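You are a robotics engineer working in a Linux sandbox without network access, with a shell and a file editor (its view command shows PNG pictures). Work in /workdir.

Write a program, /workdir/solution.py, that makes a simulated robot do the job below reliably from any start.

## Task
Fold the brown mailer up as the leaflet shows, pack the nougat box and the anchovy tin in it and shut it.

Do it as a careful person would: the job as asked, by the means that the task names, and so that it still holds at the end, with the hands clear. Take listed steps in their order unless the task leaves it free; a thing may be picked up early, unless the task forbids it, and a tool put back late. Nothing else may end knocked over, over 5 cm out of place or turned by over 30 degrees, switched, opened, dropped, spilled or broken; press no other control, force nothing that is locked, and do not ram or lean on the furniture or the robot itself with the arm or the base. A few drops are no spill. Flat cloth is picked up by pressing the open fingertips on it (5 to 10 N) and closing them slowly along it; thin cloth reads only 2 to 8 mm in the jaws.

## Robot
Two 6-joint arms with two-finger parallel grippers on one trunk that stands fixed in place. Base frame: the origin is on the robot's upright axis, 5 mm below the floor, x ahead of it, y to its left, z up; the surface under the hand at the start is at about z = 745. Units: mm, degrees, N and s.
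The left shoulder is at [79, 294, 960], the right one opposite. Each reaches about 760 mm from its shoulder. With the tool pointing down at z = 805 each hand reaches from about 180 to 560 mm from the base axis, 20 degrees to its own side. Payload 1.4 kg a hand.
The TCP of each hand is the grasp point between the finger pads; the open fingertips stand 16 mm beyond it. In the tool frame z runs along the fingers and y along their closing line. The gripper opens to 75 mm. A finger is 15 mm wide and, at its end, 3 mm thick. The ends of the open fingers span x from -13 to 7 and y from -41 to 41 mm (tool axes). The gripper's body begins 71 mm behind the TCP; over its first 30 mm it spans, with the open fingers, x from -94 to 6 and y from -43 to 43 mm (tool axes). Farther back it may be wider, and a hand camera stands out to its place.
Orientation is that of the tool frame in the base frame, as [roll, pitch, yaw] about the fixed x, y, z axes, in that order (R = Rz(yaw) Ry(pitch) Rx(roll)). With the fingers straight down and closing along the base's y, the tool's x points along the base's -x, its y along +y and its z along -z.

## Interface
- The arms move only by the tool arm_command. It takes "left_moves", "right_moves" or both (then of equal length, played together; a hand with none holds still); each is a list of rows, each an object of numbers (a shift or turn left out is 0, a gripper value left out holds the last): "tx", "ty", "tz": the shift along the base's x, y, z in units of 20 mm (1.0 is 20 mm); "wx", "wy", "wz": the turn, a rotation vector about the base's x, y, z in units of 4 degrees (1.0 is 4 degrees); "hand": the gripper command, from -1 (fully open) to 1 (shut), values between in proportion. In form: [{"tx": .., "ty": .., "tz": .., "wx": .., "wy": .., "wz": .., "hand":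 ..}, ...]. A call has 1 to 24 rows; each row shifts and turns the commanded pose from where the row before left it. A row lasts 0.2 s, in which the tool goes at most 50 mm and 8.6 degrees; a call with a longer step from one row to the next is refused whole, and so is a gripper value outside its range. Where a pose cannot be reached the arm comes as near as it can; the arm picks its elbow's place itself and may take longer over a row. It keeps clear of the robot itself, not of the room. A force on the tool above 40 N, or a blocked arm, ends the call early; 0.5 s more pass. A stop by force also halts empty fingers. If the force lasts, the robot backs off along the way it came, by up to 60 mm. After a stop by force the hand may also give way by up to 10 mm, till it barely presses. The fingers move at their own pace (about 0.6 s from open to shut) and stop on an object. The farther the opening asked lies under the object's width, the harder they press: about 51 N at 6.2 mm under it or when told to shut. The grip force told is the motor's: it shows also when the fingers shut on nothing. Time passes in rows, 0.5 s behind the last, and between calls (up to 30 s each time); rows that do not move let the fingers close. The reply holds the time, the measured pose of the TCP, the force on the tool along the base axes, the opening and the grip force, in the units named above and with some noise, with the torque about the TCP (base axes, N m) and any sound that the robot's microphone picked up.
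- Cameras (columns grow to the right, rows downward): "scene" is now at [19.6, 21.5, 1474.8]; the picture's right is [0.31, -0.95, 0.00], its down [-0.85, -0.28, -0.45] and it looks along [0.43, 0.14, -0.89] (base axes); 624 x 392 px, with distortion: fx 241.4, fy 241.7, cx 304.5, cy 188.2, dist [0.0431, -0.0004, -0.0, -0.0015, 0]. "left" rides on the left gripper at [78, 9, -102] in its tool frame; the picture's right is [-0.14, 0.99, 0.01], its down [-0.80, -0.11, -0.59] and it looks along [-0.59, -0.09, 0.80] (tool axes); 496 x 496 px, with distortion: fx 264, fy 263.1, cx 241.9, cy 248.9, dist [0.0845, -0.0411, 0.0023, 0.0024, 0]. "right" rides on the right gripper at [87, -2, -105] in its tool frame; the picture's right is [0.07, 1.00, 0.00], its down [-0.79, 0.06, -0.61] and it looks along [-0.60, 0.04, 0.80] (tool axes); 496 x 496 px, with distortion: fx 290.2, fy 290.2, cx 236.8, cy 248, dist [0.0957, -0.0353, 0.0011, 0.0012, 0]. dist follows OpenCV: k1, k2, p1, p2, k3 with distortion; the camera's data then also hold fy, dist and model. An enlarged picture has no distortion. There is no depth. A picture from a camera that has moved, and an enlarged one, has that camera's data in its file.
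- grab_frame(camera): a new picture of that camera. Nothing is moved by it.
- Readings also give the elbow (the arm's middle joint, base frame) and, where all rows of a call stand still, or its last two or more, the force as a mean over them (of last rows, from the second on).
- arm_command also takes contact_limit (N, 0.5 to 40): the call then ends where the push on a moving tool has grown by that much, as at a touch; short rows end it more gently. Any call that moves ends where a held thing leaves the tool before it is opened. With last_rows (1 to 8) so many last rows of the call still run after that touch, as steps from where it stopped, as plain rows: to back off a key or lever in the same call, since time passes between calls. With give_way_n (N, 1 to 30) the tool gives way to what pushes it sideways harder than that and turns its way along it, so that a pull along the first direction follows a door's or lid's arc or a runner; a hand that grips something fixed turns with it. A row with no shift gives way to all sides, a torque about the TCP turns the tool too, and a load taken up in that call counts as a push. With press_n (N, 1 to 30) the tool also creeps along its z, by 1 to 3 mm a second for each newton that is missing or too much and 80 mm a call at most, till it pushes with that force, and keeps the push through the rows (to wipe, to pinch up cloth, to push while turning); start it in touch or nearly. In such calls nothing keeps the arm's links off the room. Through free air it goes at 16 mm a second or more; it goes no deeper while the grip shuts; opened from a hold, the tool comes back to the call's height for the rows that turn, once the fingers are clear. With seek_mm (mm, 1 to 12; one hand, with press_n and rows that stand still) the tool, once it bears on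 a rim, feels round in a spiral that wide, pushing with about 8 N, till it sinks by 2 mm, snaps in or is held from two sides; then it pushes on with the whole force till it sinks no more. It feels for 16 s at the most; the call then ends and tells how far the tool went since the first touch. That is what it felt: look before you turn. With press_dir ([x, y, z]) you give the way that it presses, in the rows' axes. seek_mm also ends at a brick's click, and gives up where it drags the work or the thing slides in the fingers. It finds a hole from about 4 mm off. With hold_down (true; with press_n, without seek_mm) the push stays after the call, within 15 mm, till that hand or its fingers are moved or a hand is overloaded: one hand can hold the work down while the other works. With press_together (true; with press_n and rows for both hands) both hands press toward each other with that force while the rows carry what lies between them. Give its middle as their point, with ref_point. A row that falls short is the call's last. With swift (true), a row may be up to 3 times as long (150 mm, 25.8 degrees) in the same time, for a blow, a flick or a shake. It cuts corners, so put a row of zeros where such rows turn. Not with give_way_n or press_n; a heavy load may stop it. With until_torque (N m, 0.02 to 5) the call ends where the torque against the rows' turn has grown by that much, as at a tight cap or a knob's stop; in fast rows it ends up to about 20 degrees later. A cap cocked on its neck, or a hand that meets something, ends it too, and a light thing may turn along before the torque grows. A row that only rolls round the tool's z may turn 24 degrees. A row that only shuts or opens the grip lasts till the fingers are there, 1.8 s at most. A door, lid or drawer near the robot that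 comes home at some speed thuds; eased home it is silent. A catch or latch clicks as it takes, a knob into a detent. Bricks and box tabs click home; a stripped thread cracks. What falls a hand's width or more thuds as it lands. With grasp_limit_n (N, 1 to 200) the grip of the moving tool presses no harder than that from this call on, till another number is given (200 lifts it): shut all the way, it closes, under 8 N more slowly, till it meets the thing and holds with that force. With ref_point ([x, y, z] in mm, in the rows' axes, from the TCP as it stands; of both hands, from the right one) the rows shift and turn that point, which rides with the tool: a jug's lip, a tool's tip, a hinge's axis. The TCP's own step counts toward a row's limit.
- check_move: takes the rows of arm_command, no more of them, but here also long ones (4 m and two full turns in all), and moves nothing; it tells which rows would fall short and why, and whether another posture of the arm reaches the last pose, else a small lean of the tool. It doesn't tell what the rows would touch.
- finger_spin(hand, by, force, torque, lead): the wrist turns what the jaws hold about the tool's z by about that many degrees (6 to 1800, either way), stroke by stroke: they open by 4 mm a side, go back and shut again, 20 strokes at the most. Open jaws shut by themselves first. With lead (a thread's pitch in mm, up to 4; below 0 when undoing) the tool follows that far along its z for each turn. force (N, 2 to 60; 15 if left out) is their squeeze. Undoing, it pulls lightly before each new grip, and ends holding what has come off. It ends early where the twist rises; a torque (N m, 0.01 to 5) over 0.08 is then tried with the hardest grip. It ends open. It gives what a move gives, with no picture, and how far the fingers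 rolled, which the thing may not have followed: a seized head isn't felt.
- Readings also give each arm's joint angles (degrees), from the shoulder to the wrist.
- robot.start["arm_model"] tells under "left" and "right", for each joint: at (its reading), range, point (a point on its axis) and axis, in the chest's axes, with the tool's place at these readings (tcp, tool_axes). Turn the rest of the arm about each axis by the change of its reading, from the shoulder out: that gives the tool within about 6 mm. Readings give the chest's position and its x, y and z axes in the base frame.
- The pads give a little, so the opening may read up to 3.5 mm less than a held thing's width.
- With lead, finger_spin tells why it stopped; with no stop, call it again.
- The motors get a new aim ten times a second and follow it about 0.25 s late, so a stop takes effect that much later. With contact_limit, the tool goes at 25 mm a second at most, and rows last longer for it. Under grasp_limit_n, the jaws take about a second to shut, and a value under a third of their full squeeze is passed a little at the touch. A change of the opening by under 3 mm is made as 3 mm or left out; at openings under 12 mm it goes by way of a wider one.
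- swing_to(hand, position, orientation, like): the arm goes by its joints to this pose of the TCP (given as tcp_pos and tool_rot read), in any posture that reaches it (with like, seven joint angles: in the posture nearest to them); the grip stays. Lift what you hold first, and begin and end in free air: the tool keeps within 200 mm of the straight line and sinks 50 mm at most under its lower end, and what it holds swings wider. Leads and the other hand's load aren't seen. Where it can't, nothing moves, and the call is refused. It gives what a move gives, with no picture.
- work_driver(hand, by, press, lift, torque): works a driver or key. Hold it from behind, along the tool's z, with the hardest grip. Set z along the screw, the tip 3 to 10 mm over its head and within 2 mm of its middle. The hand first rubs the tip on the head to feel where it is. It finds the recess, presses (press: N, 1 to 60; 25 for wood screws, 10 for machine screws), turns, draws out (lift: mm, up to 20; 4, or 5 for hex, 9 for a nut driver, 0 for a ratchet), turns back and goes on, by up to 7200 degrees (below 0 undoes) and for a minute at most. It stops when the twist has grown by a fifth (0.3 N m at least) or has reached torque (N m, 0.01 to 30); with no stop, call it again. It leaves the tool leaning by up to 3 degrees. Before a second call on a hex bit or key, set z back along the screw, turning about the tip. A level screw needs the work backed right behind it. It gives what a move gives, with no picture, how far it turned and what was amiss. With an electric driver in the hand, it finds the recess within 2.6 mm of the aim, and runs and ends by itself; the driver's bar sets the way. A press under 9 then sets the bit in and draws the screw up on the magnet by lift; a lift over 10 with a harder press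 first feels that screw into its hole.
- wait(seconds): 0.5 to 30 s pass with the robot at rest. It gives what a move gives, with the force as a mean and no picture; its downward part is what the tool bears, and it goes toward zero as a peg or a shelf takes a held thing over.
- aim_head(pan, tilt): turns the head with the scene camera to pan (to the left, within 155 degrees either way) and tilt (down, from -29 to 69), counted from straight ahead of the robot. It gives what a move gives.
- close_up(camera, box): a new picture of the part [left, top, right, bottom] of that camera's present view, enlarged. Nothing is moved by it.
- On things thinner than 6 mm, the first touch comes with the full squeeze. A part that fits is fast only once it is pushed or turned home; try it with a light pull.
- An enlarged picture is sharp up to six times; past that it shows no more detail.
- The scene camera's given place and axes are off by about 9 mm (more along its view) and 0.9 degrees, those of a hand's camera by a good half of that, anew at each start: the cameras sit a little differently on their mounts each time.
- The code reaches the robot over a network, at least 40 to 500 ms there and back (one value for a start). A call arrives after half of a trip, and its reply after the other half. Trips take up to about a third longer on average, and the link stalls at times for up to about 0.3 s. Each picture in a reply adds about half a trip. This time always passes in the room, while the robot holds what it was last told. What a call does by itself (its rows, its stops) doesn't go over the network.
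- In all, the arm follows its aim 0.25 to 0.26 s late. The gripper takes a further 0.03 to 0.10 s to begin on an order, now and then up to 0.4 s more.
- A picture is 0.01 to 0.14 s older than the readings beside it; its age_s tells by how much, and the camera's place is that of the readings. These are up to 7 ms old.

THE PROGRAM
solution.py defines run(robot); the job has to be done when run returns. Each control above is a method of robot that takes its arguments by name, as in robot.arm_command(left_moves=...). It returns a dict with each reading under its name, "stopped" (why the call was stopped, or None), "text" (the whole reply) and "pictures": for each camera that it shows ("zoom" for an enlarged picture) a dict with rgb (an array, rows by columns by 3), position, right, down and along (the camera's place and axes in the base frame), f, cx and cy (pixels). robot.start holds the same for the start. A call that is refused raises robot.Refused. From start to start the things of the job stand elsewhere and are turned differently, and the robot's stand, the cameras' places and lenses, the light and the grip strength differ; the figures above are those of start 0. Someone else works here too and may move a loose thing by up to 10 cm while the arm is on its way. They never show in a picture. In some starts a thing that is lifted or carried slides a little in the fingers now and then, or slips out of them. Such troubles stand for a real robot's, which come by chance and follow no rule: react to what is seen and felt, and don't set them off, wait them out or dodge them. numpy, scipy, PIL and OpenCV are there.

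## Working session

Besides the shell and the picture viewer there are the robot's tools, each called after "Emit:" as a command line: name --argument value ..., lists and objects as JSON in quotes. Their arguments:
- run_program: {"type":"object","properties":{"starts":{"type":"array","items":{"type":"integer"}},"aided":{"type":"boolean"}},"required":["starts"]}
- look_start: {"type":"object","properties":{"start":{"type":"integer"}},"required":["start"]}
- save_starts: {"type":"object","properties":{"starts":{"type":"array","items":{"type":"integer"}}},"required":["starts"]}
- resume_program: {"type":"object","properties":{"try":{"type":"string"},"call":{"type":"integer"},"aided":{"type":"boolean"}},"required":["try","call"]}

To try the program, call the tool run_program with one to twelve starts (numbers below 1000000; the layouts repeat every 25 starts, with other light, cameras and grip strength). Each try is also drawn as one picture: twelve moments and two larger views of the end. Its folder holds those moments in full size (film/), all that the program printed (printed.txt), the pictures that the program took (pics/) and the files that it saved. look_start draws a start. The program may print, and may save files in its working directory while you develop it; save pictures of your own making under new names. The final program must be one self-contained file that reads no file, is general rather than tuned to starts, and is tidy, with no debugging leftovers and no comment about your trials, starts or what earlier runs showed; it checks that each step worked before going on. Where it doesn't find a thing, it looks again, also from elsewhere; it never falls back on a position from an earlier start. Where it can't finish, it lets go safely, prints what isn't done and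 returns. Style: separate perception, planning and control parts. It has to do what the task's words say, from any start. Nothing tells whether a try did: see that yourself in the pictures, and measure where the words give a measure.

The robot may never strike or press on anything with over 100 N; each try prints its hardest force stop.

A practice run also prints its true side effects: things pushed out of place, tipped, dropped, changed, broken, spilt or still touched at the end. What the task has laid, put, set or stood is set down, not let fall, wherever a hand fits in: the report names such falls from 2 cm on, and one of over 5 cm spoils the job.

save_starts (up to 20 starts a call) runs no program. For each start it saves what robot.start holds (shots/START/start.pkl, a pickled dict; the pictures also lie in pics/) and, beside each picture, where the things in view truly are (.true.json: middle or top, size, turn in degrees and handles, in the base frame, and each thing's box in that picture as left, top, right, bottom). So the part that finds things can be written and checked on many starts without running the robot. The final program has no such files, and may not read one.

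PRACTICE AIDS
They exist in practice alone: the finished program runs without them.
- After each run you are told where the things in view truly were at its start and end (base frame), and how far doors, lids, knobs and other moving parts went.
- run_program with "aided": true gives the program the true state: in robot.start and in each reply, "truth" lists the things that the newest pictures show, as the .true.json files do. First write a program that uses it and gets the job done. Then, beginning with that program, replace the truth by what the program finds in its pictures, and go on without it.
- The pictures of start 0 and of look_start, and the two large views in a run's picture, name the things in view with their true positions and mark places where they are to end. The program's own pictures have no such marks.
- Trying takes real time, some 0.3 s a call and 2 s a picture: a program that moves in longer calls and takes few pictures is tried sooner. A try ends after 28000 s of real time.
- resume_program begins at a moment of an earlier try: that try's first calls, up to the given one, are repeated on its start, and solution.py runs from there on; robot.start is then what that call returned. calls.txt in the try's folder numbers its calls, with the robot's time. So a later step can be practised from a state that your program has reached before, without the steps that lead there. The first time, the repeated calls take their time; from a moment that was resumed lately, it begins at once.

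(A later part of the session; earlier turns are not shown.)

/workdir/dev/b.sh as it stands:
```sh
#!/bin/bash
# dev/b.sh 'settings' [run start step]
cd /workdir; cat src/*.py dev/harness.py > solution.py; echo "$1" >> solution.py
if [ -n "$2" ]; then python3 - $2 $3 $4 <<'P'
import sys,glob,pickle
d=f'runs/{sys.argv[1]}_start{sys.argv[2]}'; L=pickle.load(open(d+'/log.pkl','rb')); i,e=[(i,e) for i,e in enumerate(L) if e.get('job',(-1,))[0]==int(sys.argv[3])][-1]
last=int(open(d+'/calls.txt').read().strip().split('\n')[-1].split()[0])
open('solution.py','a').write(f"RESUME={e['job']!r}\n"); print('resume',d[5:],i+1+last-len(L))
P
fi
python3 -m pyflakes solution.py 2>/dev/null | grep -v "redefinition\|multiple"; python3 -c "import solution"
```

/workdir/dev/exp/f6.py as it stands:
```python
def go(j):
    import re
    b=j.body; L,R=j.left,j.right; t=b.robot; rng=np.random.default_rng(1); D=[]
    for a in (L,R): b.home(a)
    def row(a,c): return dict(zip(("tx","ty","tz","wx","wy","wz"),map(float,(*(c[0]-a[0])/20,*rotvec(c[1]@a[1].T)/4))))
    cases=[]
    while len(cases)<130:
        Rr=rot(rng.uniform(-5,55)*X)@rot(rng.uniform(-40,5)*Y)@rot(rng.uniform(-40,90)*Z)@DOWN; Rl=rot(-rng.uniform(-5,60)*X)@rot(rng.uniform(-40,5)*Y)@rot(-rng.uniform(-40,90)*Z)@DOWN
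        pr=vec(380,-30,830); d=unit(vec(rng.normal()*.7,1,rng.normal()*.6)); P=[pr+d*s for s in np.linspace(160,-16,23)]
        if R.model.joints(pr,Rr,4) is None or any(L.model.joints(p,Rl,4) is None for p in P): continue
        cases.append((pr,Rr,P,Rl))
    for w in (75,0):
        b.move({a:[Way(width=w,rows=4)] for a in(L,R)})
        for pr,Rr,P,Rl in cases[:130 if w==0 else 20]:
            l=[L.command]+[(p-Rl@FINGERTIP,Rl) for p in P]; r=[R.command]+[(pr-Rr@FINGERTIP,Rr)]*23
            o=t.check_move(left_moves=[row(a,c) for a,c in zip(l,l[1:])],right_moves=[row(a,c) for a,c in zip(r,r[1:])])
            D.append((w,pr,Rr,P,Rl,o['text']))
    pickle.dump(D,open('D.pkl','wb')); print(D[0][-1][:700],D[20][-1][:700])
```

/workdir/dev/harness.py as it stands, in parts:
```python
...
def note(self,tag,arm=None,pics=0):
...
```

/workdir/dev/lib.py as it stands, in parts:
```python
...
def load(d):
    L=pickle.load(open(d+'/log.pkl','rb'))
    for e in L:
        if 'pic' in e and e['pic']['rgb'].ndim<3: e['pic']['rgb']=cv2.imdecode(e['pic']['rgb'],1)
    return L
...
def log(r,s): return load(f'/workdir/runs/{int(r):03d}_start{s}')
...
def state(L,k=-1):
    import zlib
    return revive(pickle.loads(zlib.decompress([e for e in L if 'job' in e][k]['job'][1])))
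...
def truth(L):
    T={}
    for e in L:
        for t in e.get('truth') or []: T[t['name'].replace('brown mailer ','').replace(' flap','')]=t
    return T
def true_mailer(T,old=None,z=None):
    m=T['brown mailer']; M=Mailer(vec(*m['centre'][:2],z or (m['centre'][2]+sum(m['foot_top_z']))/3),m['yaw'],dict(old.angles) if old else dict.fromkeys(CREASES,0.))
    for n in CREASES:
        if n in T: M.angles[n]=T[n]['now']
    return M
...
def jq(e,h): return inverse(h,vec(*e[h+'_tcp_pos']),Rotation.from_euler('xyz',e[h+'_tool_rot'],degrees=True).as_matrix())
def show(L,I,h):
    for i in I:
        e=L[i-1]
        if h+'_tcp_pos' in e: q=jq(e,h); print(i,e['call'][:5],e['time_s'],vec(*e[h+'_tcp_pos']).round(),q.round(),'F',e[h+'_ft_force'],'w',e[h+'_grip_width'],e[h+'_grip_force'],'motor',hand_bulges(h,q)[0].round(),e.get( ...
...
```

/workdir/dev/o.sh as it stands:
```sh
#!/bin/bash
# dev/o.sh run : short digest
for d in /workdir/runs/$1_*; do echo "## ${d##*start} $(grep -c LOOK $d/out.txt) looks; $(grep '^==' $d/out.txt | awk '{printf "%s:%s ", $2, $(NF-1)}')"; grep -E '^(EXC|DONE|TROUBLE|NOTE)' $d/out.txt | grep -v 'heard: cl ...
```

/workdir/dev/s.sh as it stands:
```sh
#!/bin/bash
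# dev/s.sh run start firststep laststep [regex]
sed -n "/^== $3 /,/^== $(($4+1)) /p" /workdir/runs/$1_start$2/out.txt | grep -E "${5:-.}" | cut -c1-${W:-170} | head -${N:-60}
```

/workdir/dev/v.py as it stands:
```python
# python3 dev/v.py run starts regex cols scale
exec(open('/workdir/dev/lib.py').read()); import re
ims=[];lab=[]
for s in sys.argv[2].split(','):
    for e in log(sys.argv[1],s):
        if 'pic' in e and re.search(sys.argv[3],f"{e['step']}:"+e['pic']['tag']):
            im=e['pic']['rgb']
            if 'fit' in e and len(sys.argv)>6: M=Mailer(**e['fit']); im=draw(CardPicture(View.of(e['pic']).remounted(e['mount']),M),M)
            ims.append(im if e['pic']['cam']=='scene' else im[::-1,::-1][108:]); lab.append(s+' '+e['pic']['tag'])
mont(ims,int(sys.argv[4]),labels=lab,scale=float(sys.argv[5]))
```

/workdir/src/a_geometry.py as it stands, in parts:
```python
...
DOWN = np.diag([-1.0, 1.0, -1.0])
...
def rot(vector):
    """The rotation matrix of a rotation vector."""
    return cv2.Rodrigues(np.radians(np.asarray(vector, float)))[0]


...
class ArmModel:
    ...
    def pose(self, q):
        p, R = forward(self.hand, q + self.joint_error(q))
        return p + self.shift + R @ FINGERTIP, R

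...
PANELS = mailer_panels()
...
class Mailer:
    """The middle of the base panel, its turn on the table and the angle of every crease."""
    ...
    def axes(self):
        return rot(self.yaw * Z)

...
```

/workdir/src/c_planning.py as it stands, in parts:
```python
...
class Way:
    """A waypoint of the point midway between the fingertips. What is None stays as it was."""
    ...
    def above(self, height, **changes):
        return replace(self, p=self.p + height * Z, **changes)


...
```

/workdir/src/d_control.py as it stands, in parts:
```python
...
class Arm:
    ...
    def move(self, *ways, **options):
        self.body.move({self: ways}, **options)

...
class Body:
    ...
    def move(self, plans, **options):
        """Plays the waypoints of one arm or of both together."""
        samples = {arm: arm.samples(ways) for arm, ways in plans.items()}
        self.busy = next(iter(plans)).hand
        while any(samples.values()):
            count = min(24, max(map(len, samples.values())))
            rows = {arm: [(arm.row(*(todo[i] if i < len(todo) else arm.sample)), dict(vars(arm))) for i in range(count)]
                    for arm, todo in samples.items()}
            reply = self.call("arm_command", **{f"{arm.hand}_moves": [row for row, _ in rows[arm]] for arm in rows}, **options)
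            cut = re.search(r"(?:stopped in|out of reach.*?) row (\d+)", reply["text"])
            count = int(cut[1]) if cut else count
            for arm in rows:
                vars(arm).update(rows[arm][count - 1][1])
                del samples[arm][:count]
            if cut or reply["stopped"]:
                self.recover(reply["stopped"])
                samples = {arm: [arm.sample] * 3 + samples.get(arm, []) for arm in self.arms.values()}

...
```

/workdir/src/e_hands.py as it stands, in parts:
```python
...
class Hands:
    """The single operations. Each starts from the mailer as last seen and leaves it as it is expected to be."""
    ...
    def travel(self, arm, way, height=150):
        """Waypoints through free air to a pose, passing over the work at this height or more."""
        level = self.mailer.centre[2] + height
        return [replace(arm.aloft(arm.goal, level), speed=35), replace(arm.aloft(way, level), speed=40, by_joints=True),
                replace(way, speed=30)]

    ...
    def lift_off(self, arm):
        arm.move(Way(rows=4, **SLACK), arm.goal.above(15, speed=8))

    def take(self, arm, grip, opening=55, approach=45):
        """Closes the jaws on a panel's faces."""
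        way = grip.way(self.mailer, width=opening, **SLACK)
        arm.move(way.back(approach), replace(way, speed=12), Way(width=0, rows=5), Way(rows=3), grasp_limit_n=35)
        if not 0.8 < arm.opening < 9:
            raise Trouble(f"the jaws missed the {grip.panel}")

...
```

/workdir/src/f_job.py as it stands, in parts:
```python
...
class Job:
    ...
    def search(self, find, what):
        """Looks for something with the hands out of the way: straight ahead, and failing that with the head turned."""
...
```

Emit:
run_program --starts '[1103,1206]' --aided true

```text
start 1103: the program ran to its end; ended at 1184 s after 697 calls; force stops 1, the hardest at 40 N; side effects: none; picture: runs/072_start1103/film.png
truly, at the start (base frame, mm): brown mailer middle [375.0, -83.0, 743.0], turned -83.0 degrees; nougat box middle [499.0, 216.0, 750.0], turned 142.0 degrees; brown mailer inside top [379.0, -83.0, 745.0], turned -83.0 degrees; anchovy tin middle [349.0, -456.0, 752.0], turned 149.0 degrees; brown mailer left front ear middle [278.0, 19.0, 743.0], turned to -0.0 degrees (shut 90.0, open 0.0); brown mailer left wall top middle [356.0, 73.0, 743.0], turned to 0.0 degrees (shut 90.0, open 0.0); brown mailer left inner wall middle [352.0, 106.0, 743.0], turned to 0.0 degrees (shut 90.0, open 0.0); brown mailer left outer wall middle [360.0, 40.0, 743.0], turned to -0.0 degrees (shut 90.0, open 0.0); brown mailer right front ear middle [306.0, -206.0, 743.0], turned to -0.0 degrees (shut 90.0, open 0.0); brown mailer front wall middle [291.0, -94.0, 743.0], turned to 0.0 degrees (shut 90.0, open 0.0); brown mailer right outer wall middle [390.0, -206.0, 743.0], turned to -0.0 degrees (shut 90.0, open 0.0); brown mailer right wall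 top middle [394.0, -240.0, 743.0], turned to -0.0 degrees (shut 90.0, open 0.0); brown mailer left back ear middle [443.0, 40.0, 743.0], turned to 0.0 degrees (shut 90.0, open 0.0); brown mailer right inner wall middle [398.0, -273.0, 743.0], turned to 0.0 degrees (shut 90.0, open 0.0); brown mailer right back ear middle [471.0, -186.0, 743.0], turned to -0.0 degrees (shut 90.0, open 0.0); brown mailer back wall middle [459.0, -73.0, 743.0], turned to -0.0 degrees (shut 90.0, open 0.0)
truly, at the end (base frame, mm): brown mailer middle [419.0, -12.0, 743.0], turned -87.0 degrees; nougat box middle [628.0, 345.0, 750.0], turned 149.0 degrees; brown mailer inside top [423.0, -12.0, 745.0], turned -87.0 degrees; anchovy tin middle [349.0, -456.0, 752.0], turned 149.0 degrees; brown mailer right wall top middle [423.0, -102.0, 805.0], turned to 85.4 degrees (shut 90.0, open 0.0); brown mailer right outer wall middle [423.0, -105.0, 774.0], turned to 89.5 degrees (shut 90.0, open 0.0); brown mailer right inner wall middle [422.0, -98.0, 775.0], turned to 93.9 degrees (shut 90.0, open 0.0); brown mailer right lid wing middle [512.0, -112.0, 845.0], turned to 0.1 degrees (shut 90.0, open 0.0); brown mailer front wall middle [364.0, -14.0, 773.0], turned to 88.6 degrees (shut 90.0, open 0.0); brown mailer left wall top middle [413.0, 118.0, 794.0], turned to 58.4 degrees (shut 90.0, open 0.0); brown mailer left inner wall middle [414.0, 93.0, 816.0], turned to 32.6 degrees (shut 90.0, open 0.0); brown mailer left outer wall middle [414.0, 100.0, 767.0], turned to 51.8 degrees (shut 90.0, open 0.0); brown mailer lid middle [508.0, -8.0, 844.0], turned to -38.6 degrees (shut 90.0, open 0.0); brown mailer left front ear middle [384.0, 78.0, 773.0], turned to 86.4 degrees (shut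 90.0, open 0.0); brown mailer left lid wing middle [503.0, 97.0, 845.0], turned to -0.0 degrees (shut 90.0, open 0.0); brown mailer back wall middle [473.0, -9.0, 774.0], turned to 88.7 degrees (shut 90.0, open 0.0)
truly, parts that move: brown mailer left front ear turns from 90 (shut) to 0 (open) degrees: -0 at the start, -73.9 to 146.8 on the way, 86.4 at the end; brown mailer left wall top turns from 90 (shut) to 0 (open) degrees: 0 at the start, 0 to 99.7 on the way, 58.4 at the end; brown mailer left inner wall turns from 90 (shut) to 0 (open) degrees: 0 at the start, 0 to 58.3 on the way, 32.6 at the end; brown mailer left outer wall turns from 90 (shut) to 0 (open) degrees: -0 at the start, -0 to 90.4 on the way, 51.8 at the end; brown mailer right front ear turns from 90 (shut) to 0 (open) degrees: -0 at the start, -73.9 to 146.7 on the way, 89.5 at the end; brown mailer front wall turns from 90 (shut) to 0 (open) degrees: 0 at the start, 0 to 159.7 on the way, 88.6 at the end; brown mailer right outer wall turns from 90 (shut) to 0 (open) degrees: -0 at the start, -0 to 90.4 on the way, 89.5 at the end; brown mailer right wall top turns from 90 (shut) to 0 (open) degrees: -0 at the start, -0.1 to 99.6 on the way, 85.4 at the end

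start 1206: the program ran to its end; ended at 1203 s after 660 calls; force stops 0; side effects: none; picture: runs/072_start1206/film.png
truly, at the start (base frame, mm): brown mailer middle [292.0, 138.0, 743.0], turned -70.0 degrees; nougat box middle [241.0, 533.0, 750.0], turned -19.0 degrees; brown mailer inside top [295.0, 139.0, 744.0], turned -70.0 degrees; anchovy tin middle [387.0, -98.0, 750.0], turned 12.0 degrees; brown mailer right front ear middle [251.0, 3.0, 743.0], turned to -0.0 degrees (shut 90.0, open 0.0); brown mailer right outer wall middle [333.0, 21.0, 743.0], turned to -0.0 degrees (shut 90.0, open 0.0); brown mailer left back ear middle [332.0, 273.0, 743.0], turned to 0.0 degrees (shut 90.0, open 0.0); brown mailer front wall middle [212.0, 109.0, 743.0], turned to 0.0 degrees (shut 90.0, open 0.0); brown mailer left inner wall middle [228.0, 318.0, 743.0], turned to 0.0 degrees (shut 90.0, open 0.0); brown mailer left wall top middle [239.0, 286.0, 743.0], turned to 0.0 degrees (shut 90.0, open 0.0); brown mailer right wall top middle [344.0, -11.0, 743.0], turned to 0.0 degrees (shut 90.0, open 0.0); brown mailer left outer wall middle [250.0, 254.0, 743.0], turned to -0.0 degrees (shut 90.0, open 0.0); brown mailer left lid wing middle [415.0, 292.0, 743.0], turned to 0.0 degrees (shut 90.0, open 0.0); brown mailer right inner wall middle [356.0, -42.0, 743.0], turned to 0.0 degrees (shut 90.0, open 0.0); brown mailer right back ear middle [408.0, 58.0, 743.0], turned to -0.0 degrees (shut 90.0, open 0.0); brown mailer back wall middle [371.0, 166.0, 743.0], turned to -0.0 degrees (shut 90.0, open 0.0)
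truly, at the end (base frame, mm): brown mailer middle [409.0, 37.0, 743.0], turned -87.0 degrees; nougat box middle [237.0, 603.0, 750.0], turned 0.0 degrees; brown mailer inside top [413.0, 37.0, 744.0], turned -87.0 degrees; anchovy tin middle [564.0, 480.0, 750.0], turned 0.0 degrees; brown mailer right wall top middle [414.0, -53.0, 805.0], turned to 69.5 degrees (shut 90.0, open 0.0); brown mailer right front ear middle [382.0, -55.0, 773.0], turned to 89.5 degrees (shut 90.0, open 0.0); brown mailer left wall top middle [404.0, 127.0, 804.0], turned to 80.1 degrees (shut 90.0, open 0.0); brown mailer right outer wall middle [414.0, -57.0, 773.0], turned to 89.9 degrees (shut 90.0, open 0.0); brown mailer right inner wall middle [414.0, -50.0, 776.0], turned to 109.1 degrees (shut 90.0, open 0.0); brown mailer right lid wing middle [503.0, -63.0, 844.0], turned to 0.0 degrees (shut 90.0, open 0.0); brown mailer left front ear middle [373.0, 125.0, 773.0], turned to 89.5 degrees (shut 90.0, open 0.0); brown mailer left lid wing middle [492.0, 145.0, 844.0], turned to -0.1 degrees (shut 90.0, open 0.0); brown mailer left outer wall middle [404.0, 130.0, 773.0], turned to 89.6 degrees (shut 90.0, open 0.0); brown mailer left inner wall middle [405.0, 123.0, 775.0], turned to 99.1 degrees (shut 90.0, open 0.0); brown mailer front wall middle [354.0, 34.0, 773.0], turned to 87.3 degrees (shut 90.0, open 0.0); brown mailer lid middle [497.0, 41.0, 844.0], turned to -39.0 degrees (shut 90.0, open 0.0)
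truly, parts that move: brown mailer right front ear turns from 90 (shut) to 0 (open) degrees: -0 at the start, -70.1 to 149.2 on the way, 89.5 at the end; brown mailer right outer wall turns from 90 (shut) to 0 (open) degrees: -0 at the start, -0 to 90.4 on the way, 89.9 at the end; brown mailer left back ear turns from 90 (shut) to 0 (open) degrees: 0 at the start, -70.3 to 146.2 on the way, 89.5 at the end; brown mailer front wall turns from 90 (shut) to 0 (open) degrees: 0 at the start, 0 to 158.5 on the way, 87.3 at the end; brown mailer left inner wall turns from 90 (shut) to 0 (open) degrees: 0 at the start, 0 to 103.4 on the way, 99.1 at the end; brown mailer left wall top turns from 90 (shut) to 0 (open) degrees: 0 at the start, 0 to 99.4 on the way, 80.1 at the end; brown mailer right wall top turns from 90 (shut) to 0 (open) degrees: 0 at the start, -0.9 to 98.4 on the way, 69.5 at the end; brown mailer left outer wall turns from 90 (shut) to 0 (open) degrees: -0 at the start, -0 to 90.4 on the way, 89.6 at the end
```

```bash
cd /workdir && N=70 dev/s.sh 072 1103 6 7; grep "^cal" runs/072_start1103/out.txt; dev/o.sh 072 20 | tail -22
```

```text
== 6 roll in the right side #488 t809 cpu23
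. upright #493 t827 l e[-2 -1 -2] F[0 0 -10] w2.2 | 418 1 -90 bw=89 lbe=89 rbe=86
LOOK #496 t835 q0.99 418 3 -89 (+0 +2 +1 +1) bw=89
. clamped #499 t845 l e[-1 -1 -1] F[0 0 0] w2.4 | 418 0 -89 lfe=88
. lifted #501 t850 r e[-4 0 -2] F[0 0 0] w0.0 | 418 0 -89
. outer #507 t867 r e[-2 0 -2] F[0 1 0] w0.0 | 419 3 -89 rbe=89 rfe=88 row=81
. over #520 t882 r e[-1 4 2] F[-1 0 -3] w46.0 | 419 3 -89 rfe=90 riw=14 row=90 rwt=99
. down #526 t888 r e[-1 1 -2] F[0 0 -3] w46.2 | 419 3 -89 riw=46
NOTE 530 ['stopped in row 1 (left hand): the force on the tool passed its limit at 40 N '] ['operation', 'roll_side']
TROUBLE a move was cut short: stopped in row 1 (left hand): the force on the tool passed its limit
NOTE 531 ['heard: click, click'] ['achieve', 'withdraw']
LOOK #537 t910 q0.96 420 5 -89 (+1 +2 +1 +0) fw=87 row=90 rwt=92(80) riw=61(99)
== 7 roll in the left side #538 t912 cpu25
. clamped #541 t921 r e[-2 1 -2] F[0 0 0] w8.6 | 419 3 -89 fw=88 lbe=84 lfe=86 riw=100 rwt=81
. lifted #543 t926 l e[-4 0 0] F[0 0 0] w0.0 | 418 2 -89 tilt1
. outer #549 t943 l e[-1 0 0] F[0 -1 0] w0.0 | 419 0 -90 lbe=88 lfe=88 low=80
. over #562 t957 l e[0 -4 1] F[0 0 -3] w45.8 | 419 0 -90 lbe=90 lfe=90 liw=14 low=90 lwt=100
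. down #568 t963 l e[-2 -1 -1] F[0 0 -3] w45.8 | 419 0 -90 liw=47
. free #570 t966 l e[4 0 2] F[0 0 0] w28.2 | 419 0 -89 lbe=87 lfe=87 liw=30 low=63 lwt=66
LOOK #573 t974 q0.97 419 1 -88 (+0 +1 +1 +1) fw=88 low=55(52) lwt=31(58) liw=55(28) rwt=99(81) riw=58(98)
. clamped #576 t986 r e[-1 -1 -2] F[0 0 0] w8.6 | 419 -3 -89 low=51
. outer #580 t996 l e[-3 0 0] F[0 -1 0] w0.0 | 419 -3 -89 lbe=89 lfe=89 liw=28 low=82 lwt=58
. over #593 t1010 l e[0 -2 4] F[0 0 -2] w45.6 | 419 -3 -89 liw=48 lwt=72
. down #599 t1016 l e[-2 0 -2] F[1 0 -3] w45.6 | 419 -3 -89 low=89 lwt=98
. free #601 t1020 l e[4 1 2] F[0 0 0] w29.0 | 419 -3 -89 lbe=87 lfe=87 liw=31 low=63 lwt=65
LOOK #604 t1027 q0.97 419 -2 -88 (+0 +1 +1 +1) lwt=35(58) liw=54(29) rwt=100(82) riw=56(97)
. clamped #607 t1037 r e[0 0 -1] F[0 0 0] w8.6 | 418 -6 -88 lbe=85 low=51 riw=97 rwt=83
. outer #611 t1047 l e[-3 -1 1] F[0 -1 0] w0.0 | 419 -6 -89 lbe=89 lfe=89 liw=29 low=83 lwt=58
. over #624 t1062 l e[0 -2 3] F[0 0 -2] w46.2 | 419 -6 -89 liw=50 low=81 lwt=70
. down #630 t1068 l e[-2 -1 -1] F[1 0 -3] w46.2 | 419 -6 -89 low=89 lwt=95
. free #632 t1072 l e[4 1 2] F[0 0 0] w28.4 | 418 -6 -88 lbe=87 lfe=87 liw=32 low=64 lwt=65
LOOK #635 t1079 q0.97 419 -5 -87 (+1 +1 +1 +1) lwt=38(58) liw=53(30) rwt=100(84) riw=55(96)
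. clamped #638 t1090 r e[-1 1 0] F[0 0 0] w8.6 | 418 -8 -88
. outer #642 t1100 l e[-3 -1 2] F[0 -1 0] w0.0 | 418 -8 -88 lbe=89 lfe=89 low=84 lwt=58
. over #655 t1115 l e[0 -3 1] F[0 0 -2] w46.2 | 419 -8 -88 liw=46 lwt=75
. down #661 t1120 l e[-2 1 -2] F[0 0 -2] w46.2 | 419 -8 -88 liw=51 low=89 lwt=97
. free #663 t1124 l e[4 1 3] F[0 0 0] w28.4 | 419 -8 -88 lbe=87 lfe=87 liw=32 low=63 lwt=64 riw=96 rwt=85
LOOK #666 t1131 q0.97 419 -7 -87 (+0 +1 +1 +1) lwt=41(58) liw=51(32) rwt=101(85) riw=54(94)
. clamped #669 t1142 r e[-2 0 -1] F[0 0 0] w8.6 | 418 -11 -87
. outer #673 t1152 l e[0 -1 1] F[0 -1 0] w0.0 | 419 -11 -88 lbe=89 lfe=89 low=83 lwt=58
. over #686 t1166 l e[0 -3 4] F[0 0 -1] w46.2 | 419 -12 -88 liw=51 low=81 lwt=69
. down #692 t1172 l e[-2 -1 -2] F[0 0 -3] w46.2 | 419 -12 -88 liw=53 low=89 lwt=95
. free #694 t1176 l e[4 -1 4] F[0 0 0] w30.8 | 419 -12 -87 lbe=87 lfe=87 liw=34 low=61 lwt=63
LOOK #697 t1184 q0.97 420 -11 -87 (+1 +1 +1 +0) lwt=44(58) liw=50(33) rwt=102(85) riw=53(94)
EXC Trouble('it did not take') ['<lambda>:1707', 'roll_in:1967', 'achieve:1732']
cal left [0.6 3.8 0.4 0.2 0.5 0.8 0.6 0.5 0.7 0.6 0.3 0.4] [ 0.2 -1.   0.1  0.8  1.2  0.9] [ 2.4 -1.  -2.9]
cal right [0.6 0.4 0.3 0.4 0.6 0.6 0.4 0.3 0.8 0.3 0.5 0.7] [ 1.  -0.7  0.3 -2.2 -1.6  1.9] [-1.7  3.6 -0.6]
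## 1103 21 looks; 0:t0 1:t132 2:t191 3:t295 4:t461 5:t601 6:t809 7:t912 
NOTE 530 ['stopped in row 1 (left hand): the force on the tool passed its limit at 40 N '] ['operation', 'roll_side']
TROUBLE a move was cut short: stopped in row 1 (left hand): the force on the tool passed its limit
EXC Trouble('it did not take') ['<lambda>:1707', 'roll_in:1967', 'achieve:1732']
## 1206 19 looks; 0:t0 1:t145 2:t268 3:t392 4:t570 5:t724 6:t949 7:t1104 
NOTE 375 ['the right forearm leant on something, up to 5 N'] ['push_back_wall', 'push_round']
NOTE 378 ['the right forearm leant on something, up to 5 N'] ['raise_back_wall', 'push_back_wall']
NOTE 379 ['the right forearm leant on something, up to 5 N'] ['raise_back_wall', 'lift_off']
NOTE 557 ['stopped in row 1 (right hand): the held thing left the tool'] ['operation', 'roll_side']
DONE
```

```bash
cd /workdir && python3 - <<'E'
exec(open('dev/lib.py').read())
L=log(72,1103)
show(L,[499,500,503,504,519,525,527,528,529,530,531],'left'); show(L,range(527,533),'right')
print(L[529]['text'][:400])
E
sed -n '500,560p' runs/071_start1103/calls.txt | awk '{printf "%s:%s:%s ", $1,$2,substr($4,1,3)}'; echo; dev/s.sh 072 1206 1 1;  dev/s.sh 072 1206 6 7 'seat|click|squeez|LOOK|free'
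```

```text
500 arm_c 850.0 [417.  87. 802.] [-34.  28. 114.  11.  15.  29.] F [-0.2, 0.4, -2.8] w 2.4 31.3 motor [ 428.   53. 1002.] 
503 arm_c 855.0 [414.  90. 767.] [-34.  33. 116.   5.  15.  30.] F [-1.7, -0.9, 15.3] w 2.4 31.0 motor [426.  54. 966.] 
504 arm_c 860.7 [414.  90. 767.] [-34.  33. 116.   4.  15.  30.] F [-0.6, 0.4, 14.6] w 2.4 30.8 motor [425.  54. 966.] 
519 arm_c 882.5 [414.  90. 766.] [-34.  33. 116.   4.  16.  30.] F [-0.7, -0.1, 13.3] w 2.4 31.3 motor [425.  54. 965.] 
525 arm_c 887.9 [414.  90. 766.] [-34.  33. 117.   4.  16.  30.] F [-1.0, -0.6, 12.2] w 2.4 31.2 motor [425.  54. 965.] 
527 arm_c 889.1 [414.  90. 766.] [-34.  33. 117.   4.  16.  30.] F [-1.3, 0.4, 12.4] w 2.4 31.4 motor [425.  54. 965.] 
528 arm_c 890.5 [414.  90. 766.] [-34.  33. 116.   4.  16.  30.] F [-2.6, 1.3, 12.7] w 2.4 31.9 motor [425.  55. 965.] 
529 arm_c 891.9 [415.  90. 766.] [-34.  33. 116.   4.  16.  30.] F [-1.5, 0.2, 12.8] w 2.4 31.5 motor [426.  54. 965.] 
530 arm_c 893.5 [418.  90. 768.] [-34.  33. 116.   4.  16.  30.] F [-0.4, -0.6, 2.5] w 2.4 31.8 motor [426.  55. 967.] 
531 arm_c 897.0 [383.  87. 829.] [-37.  20. 120.  14.  17.  33.] F [3.2, -2.2, -0.5] w 16.8 0.0 motor [ 389.   49. 1027.] click, click
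527 arm_c 889.1 [413. -77. 772.] [ 33.  38. 104.  21.  -9. -33.] F [0.7, 1.4, 1.4] w 38.2 0.4 motor [458. -43. 965.] 
528 arm_c 890.5 [413. -81. 771.] [ 32.  37. 105.  20.  -9. -32.] F [4.1, 3.8, -2.1] w 28.8 1.3 motor [458. -48. 966.] 
529 arm_c 891.9 [413. -84. 773.] [ 32.  37. 106.  19.  -8. -32.] F [3.6, 3.3, -0.3] w 23.0 11.5 motor [459. -54. 967.] 
530 arm_c 893.5 [412. -90. 773.] [ 31.  36. 106.  20.  -9. -31.] F [-0.7, -0.4, 0.0] w 15.2 0.0 motor [459. -58. 967.] 
531 arm_c 897.0 [412. -90. 773.] [ 31.  36. 106.  20.  -9. -31.] F [-0.6, -0.3, 0.4] w 15.2 0.1 motor [459. -58. 967.] click, click
532 arm_c 900.9 [412. -90. 773.] [ 31.  36. 106.  20.  -9. -31.] F [-1.0, -0.1, 0.1] w 15.2 0.1 motor [459. -58. 967.] 
time_s: 893.5
left_tcp_pos: [417.6, 90.2, 767.7]
left_tool_rot: [-179.3, 30.7, -180.0]
left_ft_force: [-0.4, -0.6, 2.5]
left_torque: [0.01, -0.15, 0.01]
left_grip_width: 2.4
left_grip_force: 31.8
left_joint angles: [33.8, 33.4, 0.0, 116.3, 3.8, 105.9, 29.8]
left_elbow: [197.0, 208.0, 1181.1]
right_tcp_pos: [411.6, -90.0, 772.7]
right_tool_rot: [178.1, 19.4, 178.2]
right_ft_force: [-0.7, -0.4, 0.0]
500:880.2:arm 501:881.6:arm 502:885.3:arm 503:887.4:arm 504:889.3:arm 505:891.0:arm 506:892.5:arm 507:893.6:arm 508:895.0:arm 509:895.9:arm 510:899.6:arm 511:901.7:arm 512:903.6:arm 513:905.2:arm 514:906.5:arm 515:909.6:arm 516:912.9:arm 517:916.8:arm 518:917.0:clo 519:923.4:arm 520:928.5:arm 521:929.5:arm 522:932.4:arm 523:937.3:arm 524:937.5:clo 525:944.3:arm 526:946.6:arm 527:951.6:arm 528:953.7:arm 529:956.4:arm 530:961.9:arm 531:965.6:arm 532:968.3:arm 533:969.5:arm 534:970.4:arm 535:971.8:arm 536:972.7:arm 537:974.1:arm 538:975.4:arm 539:976.7:arm 540:978.0:arm 541:979.3:arm 542:980.6:arm 543:981.7:arm 544:982.8:arm 545:983.9:arm 546:984.9:arm 547:986.0:arm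 548:986.9:arm 549:990.3:arm 550:993.5:arm 551:997.4:arm 552:997.6:clo 553:1007.0:arm 554:1009.3:arm 555:1010.8:arm 556:1015.5:arm 557:1019.2:arm 558:1020.3:arm 559:1021.2:arm 560:1022.5:arm 
== 1 make room for the work #85 t145 cpu7
stations [[405.0, 160.0], [355.0, 180.0], [400.0, 40.0], [360.0, 200.0], [410.0, 10.0]]
SAW #97 nou [235.6 534.1 743.2] 162 -> ([-0.1, 1.0], -1) c0.76 true ([241.0, 533.0, 750.0], -19.0, 0) left p15 [342 0] w13
. picked #99 t169 l e[-1 1 -1] F[0 0 0] w48.6 | 292 138 -70
. carried #103 t178 l e[-1 -2 -1] F[0 0 0] w48.6 | 292 138 -70
. placed #115 t190 l e[0 1 3] F[0 0 0] w48.6 | 292 138 -70
SAW #119 nou [230. 605. 743.2] 0 -> ([1.5, -2.5], 1) c0.64 true ([237.0, 603.0, 750.0], 0.0, 0)
LOOK #121 t207 q1.00 289 141 -70 (-3 +3 +2 -0)
SAW #125 anc [384.5 -92.6 743.2] 12 -> ([5.0, -1.7], 0) c0.58 true ([387.0, -98.0, 750.0], 12.0, 0) left p29 [12 0] w6
. picked #127 t223 l e[3 0 3] F[0 0 0] w49.3 | 292 138 -70
. carried #132 t238 l e[-2 2 0] F[0 0 0] w49.3 | 291 140 -71
. placed #144 t250 l e[1 1 5] F[0 0 -2] w49.3 | 291 140 -71
SAW #148 anc [560. 485. 743.2] 0 -> ([-2.5, -2.0], 0) c0.66 true ([564.0, 480.0, 750.0], 0.0, 0)
LOOK #150 t266 q1.00 288 143 -70 (-3 +3 +2 +1)
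== 2 lay the blank straight #151 t268 cpu12
LOOK #524 t975 q0.98 406 39 -87 (-3 +5 +2 +1) bw=89
. squeezed #562 t1044 r e[1 2 1] F[-1 0 0] w8.5 | 409 39 -87 riw=110 row=90 rwt=70
. seat #564 t1046 r e[-1 0 2] F[0 0 -6] w8.5 | 409 39 -87
. seat #566 t1049 r e[-2 0 6] F[0 0 -12] w8.5 | 409 39 -87
. seat #568 t1051 r e[-4 -2 8] F[0 0 -16] w8.5 | 409 39 -87
. squeezed #575 t1061 r e[-1 1 -1] F[0 0 -1] w8.5 | 409 39 -87
. seat #577 t1064 r e[-2 0 2] F[0 0 -6] w8.5 | 409 39 -87
. seat #579 t1066 r e[-2 0 6] F[0 0 -12] w8.5 | 409 39 -87
. seat #581 t1068 r e[-3 0 9] F[0 0 -16] w8.5 | 409 39 -87
. squeezed #588 t1078 r e[0 2 1] F[0 0 -1] w8.5 | 409 39 -87 riw=110 rwt=70
. seat #590 t1081 r e[-1 0 2] F[0 0 -6] w8.5 | 409 39 -87
. seat #592 t1083 r e[-2 0 6] F[0 0 -12] w8.5 | 409 39 -87
. seat #594 t1086 r e[-4 -1 9] F[0 0 -16] w8.5 | 409 39 -87
. free #597 t1091 r e[5 3 3] F[0 0 0] w29.6 | 409 39 -87
LOOK #602 t1101 q0.96 408 44 -87 (-1 +5 +2 +0) bw=91 row=90 rwt=80(70) riw=99(109)
. squeezed #640 t1170 l e[1 -1 1] F[0 1 0] w8.8 | 409 36 -87 liw=103 lwt=77
. seat #642 t1172 l e[-1 0 2] F[0 0 -6] w8.8 | 409 36 -87
. seat #644 t1175 l e[-2 0 6] F[0 0 -12] w8.8 | 409 36 -87
. seat #646 t1177 l e[-3 1 8] F[0 0 -16] w8.8 | 409 36 -87
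NOTE 649 ['heard: click, click'] ['operation', 'roll_side']
. squeezed #653 t1187 l e[-5 -1 -1] F[0 0 -1] w8.8 | 409 37 -87
. free #656 t1192 l e[4 -3 1] F[0 0 0] w29.6 | 409 37 -87
LOOK #659 t1200 q0.96 408 42 -87 (-1 +5 +2 +0) lbe=90 low=90 lwt=82(80) liw=97(99) rwt=84(70)
```

```bash
cd /workdir && cat > dev/clicks.py <<'E'
import glob,re,sys
for f in sorted(sum((glob.glob(f'runs/{r}_*/out.txt') for r in sys.argv[1:]),[])):
    s=''
    for l in open(f):
        if re.match(r'== [6789] ',l): s+=f' |{l[3]} '
        if 'heard' in l: s+='*'*l.count('click')
        m=re.match(r'\. (shut|squeezed|seat|free|down|top) ',l)
        if m:
            s+={'shut':'c','squeezed':'S','seat':'w','free':'f','down':'d','top':'T'}[m[1]]
            t=re.search(r' [lr]wt=(\d+)',l)
            if t and m[1] not in('shut','down'): s+=f'({t[1]})'
    print(f[5:-8],s)
E
python3 dev/clicks.py 068 069 070 072; dev/b.sh 'UPTO=9' 072 1206 8
```

```text
068_start52  |6 dcS(73)w**w(81)f |7 dcS(73)wwwc**Sf |8  |9 
068_start53  |6 dcS(78)wwwc**Sf |7 dcSwwwcS(71)wwwcS(70)wwwf |8 w(73)**w(80) |9 
068_start54  |6 dcSw**w(80)f |7 dcSw**w(80)f |8  |9 
068_start55  |6 dcS**w(80)f |7 dcSwwwc**Sf |8  |9 
068_start57  |6 dcS(70)w(75)**w(80)f |7 dcS(70)wwwcSw**w(81)f |8  |9 
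068_start60  |6 dcSwwwcSwww(75)cSww(77)w(79)f |7 **dcSw(74)**w(81)f |8  |9 
068_start62  |6 dcS(71)wwwcSwwwcSwwwf |7 dcSwwwcSwww**cSf |8 **w(80) |9 
068_start66  |6 dcS(71)wwwcS(74)wwwcSwwwf |7 **dcSw**w(80)f |8  |9 
069_start75  |6 dcSw**w(81)f |7 dcSw(76)**w(80)f |8  |9 
069_start77  |6 dcSwwwcSwwwc**S(80)f |7 dcSwwwcS(69)wwwcS(75)wwwf |8 w(80)**w |9 
069_start83  |6 dcS(75)w**w(80)f |7 dcS(70)w**w(80)f |8  |9 
069_start84  |6 dcS(72)wwwcSwwwc**Sf |7 dcS(74)wwwcSwwwc**Sf |8  |9 
069_start85  |6 dcS(69)w**w(80)f |7 dcS(70)w**w(81)f |8  |9 
069_start86  |6 dcS(70)w**w(81)f |7 dcS(77)w**w(83)f |8  |9 
069_start89  |6 dcS(75)www**cSf |7 d**cSf |8  |9 
069_start90  |6 dcS(69)w(71)**w(81)f |7 dcSw(75)**w(80)f |8  |9 
070_start92  |6 dcS(76)wwwc**Sf |7 dcS(70)wwwcS(73)wwwcSwwwf |8 **w(80) |9 
070_start93  |6 dcS(77)w**w(80)f |7 dcS**w(80)f |8  |9 
070_start94  |6 dcS(70)w**w(81)f |7 dcSwwwcSw**w(80)f |8  |9 
070_start95  |6 dcS(70)w**w(81)f |7 dcSw(74)**w(81)f |8  |9 
070_start96  |6 dcS(77)w**w(80)f |7 dcS(74)w**w(82)f |8  |9 
070_start97  |6 dcS(77)w**w(81)f |7 dcSw**w(81)f |8  |9 
070_start98  |6 dcS(78)www**cSf |7 d**cSf |8  |9 
070_start99  |6 dcS(75)wwwcSww**wf |7 dcS(76)www**cSf |8  |9 
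072_start1103  |6 d** |7 df(66)df(65)df(65)df(64)df(63)
072_start1206  |6 dcS(70)wwwcSwwwcS(70)wwwf |7 dcS(77)www**cSf
resume 072_start1206 660
```

```bash
cd /workdir && cat > /tmp/exp.py <<'E'
UPTO=9
def seat_tabs(self, side):
    arm, mailer = self.body.arms[side], self.mailer
    out = mailer.axes @ PANELS[f"{side} outer wall"].outward
    way = Way(mailer.centre + 72 * out + 60 * Z, rot(-55 * np.cross(out, Z)) @ rot((mailer.yaw + 90) * Z) @ rot(-22 * Y) @ DOWN, width=0, speed=4)
    arm.move(*self.travel(arm, way.above(20)), way)
    self.note("top", arm, 1)
    for force in (3, 6, 10, 15, 20):
        arm.move(Way(force=-force * Z, rows=3), Way(rows=2))
        self.note("top", arm, 1)
    self.lift_off(arm)
    self.note("top", arm, 1)
    raise SystemError
Hands.seat_tabs=seat_tabs
E
dev/b.sh "$(cat /tmp/exp.py)" 072 1206 8
```

```text
resume 072_start1206 660
```

Emit:
resume_program --try "072_start1206" --call 660 --aided true

```text
start 1206: the program ran to its end; ended at 1223 s after 14 calls; force stops 0; side effects: none; picture: runs/073_start1206/film.png
truly, at the start (base frame, mm): brown mailer middle [292.0, 138.0, 743.0], turned -70.0 degrees; nougat box middle [241.0, 533.0, 750.0], turned -19.0 degrees; brown mailer inside top [295.0, 139.0, 744.0], turned -70.0 degrees; anchovy tin middle [387.0, -98.0, 750.0], turned 12.0 degrees; brown mailer right front ear middle [251.0, 3.0, 743.0], turned to -0.0 degrees (shut 90.0, open 0.0); brown mailer right outer wall middle [333.0, 21.0, 743.0], turned to -0.0 degrees (shut 90.0, open 0.0); brown mailer left back ear middle [332.0, 273.0, 743.0], turned to 0.0 degrees (shut 90.0, open 0.0); brown mailer front wall middle [212.0, 109.0, 743.0], turned to 0.0 degrees (shut 90.0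, open 0.0); brown mailer left inner wall middle [228.0, 318.0, 743.0], turned to 0.0 degrees (shut 90.0, open 0.0); brown mailer left wall top middle [239.0, 286.0, 743.0], turned to 0.0 degrees (shut 90.0, open 0.0); brown mailer right wall top middle [344.0, -11.0, 743.0], turned to 0.0 degrees (shut 90.0, open 0.0); brown mailer left outer wall middle [250.0, 254.0, 743.0], turned to -0.0 degrees (shut 90.0, open 0.0); brown mailer left lid wing middle [415.0, 292.0, 743.0], turned to 0.0 degrees (shut 90.0, open 0.0); brown mailer right inner wall middle [356.0, -42.0, 743.0], turned to 0.0 degrees (shut 90.0, open 0.0); brown mailer right back ear middle [408.0, 58.0, 743.0], turned to -0.0 degrees (shut 90.0, open 0.0); brown mailer back wall middle [371.0, 166.0, 743.0], turned to -0.0 degrees (shut 90.0, open 0.0)
truly, at the end (base frame, mm): brown mailer middle [409.0, 37.0, 743.0], turned -87.0 degrees; nougat box middle [237.0, 603.0, 750.0], turned 0.0 degrees; brown mailer inside top [413.0, 37.0, 744.0], turned -87.0 degrees; anchovy tin middle [564.0, 480.0, 750.0], turned 0.0 degrees; brown mailer right inner wall middle [414.0, -63.0, 803.0], turned to 63.7 degrees (shut 90.0, open 0.0); brown mailer right wall top middle [416.0, -93.0, 794.0], turned to 53.4 degrees (shut 90.0, open 0.0); brown mailer right front ear middle [383.0, -57.0, 773.0], turned to 85.3 degrees (shut 90.0, open 0.0); brown mailer right back ear middle [444.0, -53.0, 772.0], turned to 87.4 degrees (shut 90.0, open 0.0); brown mailer right outer wall middle [415.0, -75.0, 767.0], turned to 51.9 degrees (shut 90.0, open 0.0); brown mailer right lid wing middle [503.0, -63.0, 844.0], turned to 0.0 degrees (shut 90.0, open 0.0); brown mailer front wall middle [354.0, 34.0, 773.0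], turned to 88.0 degrees (shut 90.0, open 0.0); brown mailer back wall middle [463.0, 39.0, 773.0], turned to 89.2 degrees (shut 90.0, open 0.0); brown mailer lid middle [497.0, 41.0, 844.0], turned to -39.0 degrees (shut 90.0, open 0.0); brown mailer left wall top middle [404.0, 127.0, 804.0], turned to 80.1 degrees (shut 90.0, open 0.0); brown mailer left inner wall middle [405.0, 123.0, 775.0], turned to 99.1 degrees (shut 90.0, open 0.0); brown mailer tuck flap middle [549.0, 44.0, 904.0], turned to -2.9 degrees (shut 90.0, open 0.0)
truly, parts that move: brown mailer right front ear turns from 90 (shut) to 0 (open) degrees: -0 at the start, -70.1 to 149.2 on the way, 85.3 at the end; brown mailer right outer wall turns from 90 (shut) to 0 (open) degrees: -0 at the start, -0 to 90.4 on the way, 51.9 at the end; brown mailer left back ear turns from 90 (shut) to 0 (open) degrees: 0 at the start, -70.3 to 146.2 on the way, 89.5 at the end; brown mailer front wall turns from 90 (shut) to 0 (open) degrees: 0 at the start, 0 to 158.5 on the way, 88 at the end; brown mailer left inner wall turns from 90 (shut) to 0 (open) degrees: 0 at the start, 0 to 103.4 on the way, 99.1 at the end; brown mailer left wall top turns from 90 (shut) to 0 (open) degrees: 0 at the start, 0 to 99.4 on the way, 80.1 at the end; brown mailer right wall top turns from 90 (shut) to 0 (open) degrees: 0 at the start, -0.9 to 98.4 on the way, 53.4 at the end; brown mailer left outer wall turns from 90 (shut) to 0 (open) degrees: -0 at the start, -0 to 90.4 on the way, 89.6 at the end
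```

```bash
cd /workdir && cat runs/073*/out.txt | cut -c1-170; python3 dev/v.py 073 1206 'top' 4 0.6
```

```text
== 8 seat the tabs #0 t1203 cpu1
. top #2 t1209 r e[0 0 0] F[0 0 0] w0.0 | 409 37 -87 bw=89 fw=88 lfe=90 liw=99 lwt=80 l=-39 rbe=90 rfe=90 riw=109 row=90 rwt=70
. top #4 t1211 r e[0 1 0] F[0 0 -3] w0.0 | 409 37 -87
. top #6 t1213 r e[0 0 -1] F[0 0 -6] w0.0 | 409 37 -87
. top #8 t1216 r e[0 0 -2] F[0 0 -10] w0.0 | 409 37 -87
. top #10 t1218 r e[-2 -1 -4] F[0 0 -15] w0.0 | 409 37 -87
. top #12 t1220 r e[-5 -1 -6] F[0 0 -20] w0.0 | 409 37 -87
. top #14 t1223 r e[1 3 4] F[0 0 0] w0.0 | 409 37 -87 rbe=87 rfe=85 riw=64 row=52 rwt=53 t=-3
EXC SystemError() ['seat_tabs:1973', 'achieve:1724', '<lambda>:1973', 'seat_tabs:2097']
```

```bash
cd /workdir && python3 - <<'E'
import pickle,glob,numpy as np
exec(open('dev/lib.py').read())
for d in sorted(glob.glob('runs/06[89]_*')+glob.glob('runs/07[02]_*')):
    L=pickle.load(open(d+'/log.pkl','rb')); S=state(L); s=''; prev=None
    for i,e in enumerate(L):
        if e['call']=='arm_command' and e['kw'].get('grasp_limit_n')==9:
            h='left' if 'left_moves' in e['kw'] else 'right'
            if prev is None or i-prev>2:
                T=truth(L[:i+2]); M=true_mailer(T); F=Mailer(**[x for x in L[:i] if 'fit' in x][-1]['fit'])
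                p,R=S[h]['model'].pose(jq(e,h)); out=M.axes@PANELS[f'{h} outer wall'].outward
                lean=-np.degrees(np.arcsin(R[:,2]@out))
                if not s.endswith('/') and (h[0]+str(e['step'])) not in s: s+=f"\n   {h[0]}{e['step']} lean{lean:.0f} y{((p-F.centre)@F.axes)[1]:.0f} w{e[h+'_grip_width']}"
                s+=' /'
            s+=f" {e[h+'_grip_force']:.0f},{e[h+'_ft_force'][2]:.0f}"+'*'*str(e.get('heard')).count('click'); prev=i
    print(d[5:],s.replace('\n',' '))
E
```

```text
068_start52     r6 lean1 y-5 w9.2 / 13,7 13,15**    l7 lean0 y-5 w8.5 / 41,9 41,18 42,24
068_start53     r6 lean1 y-3 w8.8 / 41,8 42,22 41,26    l7 lean0 y-5 w8.4 / 41,8 42,20 42,25 / 42,10 41,19 41,25 / 42,7 42,19 42,25    l8 lean-1 y3 w15.6 / 0,1 11,1 12,11 33,17**
068_start54     r6 lean0 y-3 w9.2 / 13,9 11,16**    l7 lean0 y-5 w9.2 / 13,9 11,17**
068_start55     r6 lean1 y-5 w9.2 / 12,12**    l7 lean0 y-5 w8.6 / 41,8 41,19 41,26
068_start57     r6 lean2 y-2 w9.4 / 11,10 12,16**    l7 lean0 y-5 w8.7 / 40,9 40,18 39,24 / 13,9 12,17**
068_start60     r6 lean-1 y-7 w8.5 / 39,8 39,16 39,21 / 13,8 13,16 11,16 / 13,9 12,15 12,17    l7 lean1 y-4 w9.2 / 11,10 10,14**
068_start62     r6 lean0 y-4 w8.6 / 41,5 41,21 41,26 / 42,12 42,20 41,28 / 41,11 41,19 41,28    l7 lean-0 y-3 w8.6 / 41,11 42,21 41,27 / 41,11 42,22 41,26    r8 lean-1 y3 w9.5 / 6,0 6,2 7,10**
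068_start66     r6 lean-0 y-4 w8.6 / 40,9 41,19 40,26 / 41,8 41,20 41,26 / 40,11 40,18 40,24    l7 lean1 y-7 w9.2 / 11,12 11,17**
069_start75     r6 lean1 y-0 w9.1 / 12,11 12,14**    l7 lean1 y1 w9.1 / 13,12 11,14**
069_start77     r6 lean1 y0 w8.9 / 41,9 41,18 41,21 / 41,10 41,16 41,21    l7 lean1 y-0 w8.5 / 42,8 42,18 42,24 / 42,8 42,18 41,24 / 42,8 42,17 42,25    l8 lean0 y7 w11.5 / 0,1 12,2 12,12 32,18**
069_start83     r6 lean1 y-3 w9.4 / 13,11 12,16**    l7 lean1 y0 w9.0 / 13,10 11,16**
069_start84     r6 lean1 y1 w8.7 / 43,9 43,19 43,24 / 41,10 42,18 41,24    l7 lean1 y-1 w8.7 / 42,10 42,19 42,27 / 41,10 41,20 41,26
069_start85     r6 lean0 y2 w9.0 / 14,7 12,14**    l7 lean2 y-0 w9.1 / 11,3 11,12**
069_start86     r6 lean2 y2 w9.5 / 11,4 12,16**    l7 lean1 y0 w8.9 / 38,14 11,16**
069_start89     r6 lean1 y1 w8.7 / 42,11 41,21 41,26
069_start90     r6 lean1 y1 w9.0 / 12,11 12,14**    l7 lean1 y-2 w9.0 / 13,12 12,15**
070_start92     r6 lean1 y0 w8.6 / 42,11 42,19 42,28    l7 lean1 y-2 w8.6 / 44,9 43,18 43,24 / 41,10 42,18 41,24 / 41,12 42,20 42,25    l8 lean-0 y7 w16.1 / 0,2 8,1 8,10**
070_start93     r6 lean1 y1 w9.2 / 13,8 11,15**    l7 lean0 y-1 w9.2 / 11,12**
070_start94     r6 lean1 y-0 w9.0 / 13,9 11,16**    l7 lean1 y-2 w8.8 / 38,8 38,19 37,24 / 13,8 11,17**
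070_start95     r6 lean1 y-1 w9.0 / 14,10 10,13**    l7 lean1 y1 w9.0 / 11,9 11,13**
070_start96     r6 lean1 y-1 w9.0 / 12,9 11,16**    l7 lean1 y-0 w9.0 / 13,9 11,17**
070_start97     r6 lean1 y2 w9.0 / 13,9 11,14**    l7 lean1 y-0 w9.0 / 12,7 12,13**
070_start98     r6 lean1 y0 w8.7 / 41,12 41,21 41,25
070_start99     r6 lean1 y-1 w8.6 / 42,11 41,18 41,24 / 42,9 42,20 42,24**    l7 lean1 y-1 w8.6 / 42,3 41,19 41,25
072_start1103 
072_start1206     r6 lean1 y-0 w8.5 / 41,9 41,19 42,25 / 41,9 42,19 42,24 / 41,12 42,19 41,24    l7 lean1 y-0 w8.8 / 42,10 43,21 42,27
```

```bash
cd /workdir && cat > solution.py <<'E'
def run(robot):
    print([l for l in robot.start["text"].split("\n") if not l.startswith(("left_ft","right_ft","left_torque","right_torque","chest","head","left_grip","right_grip"))])
E
```

```text
(no output)
```

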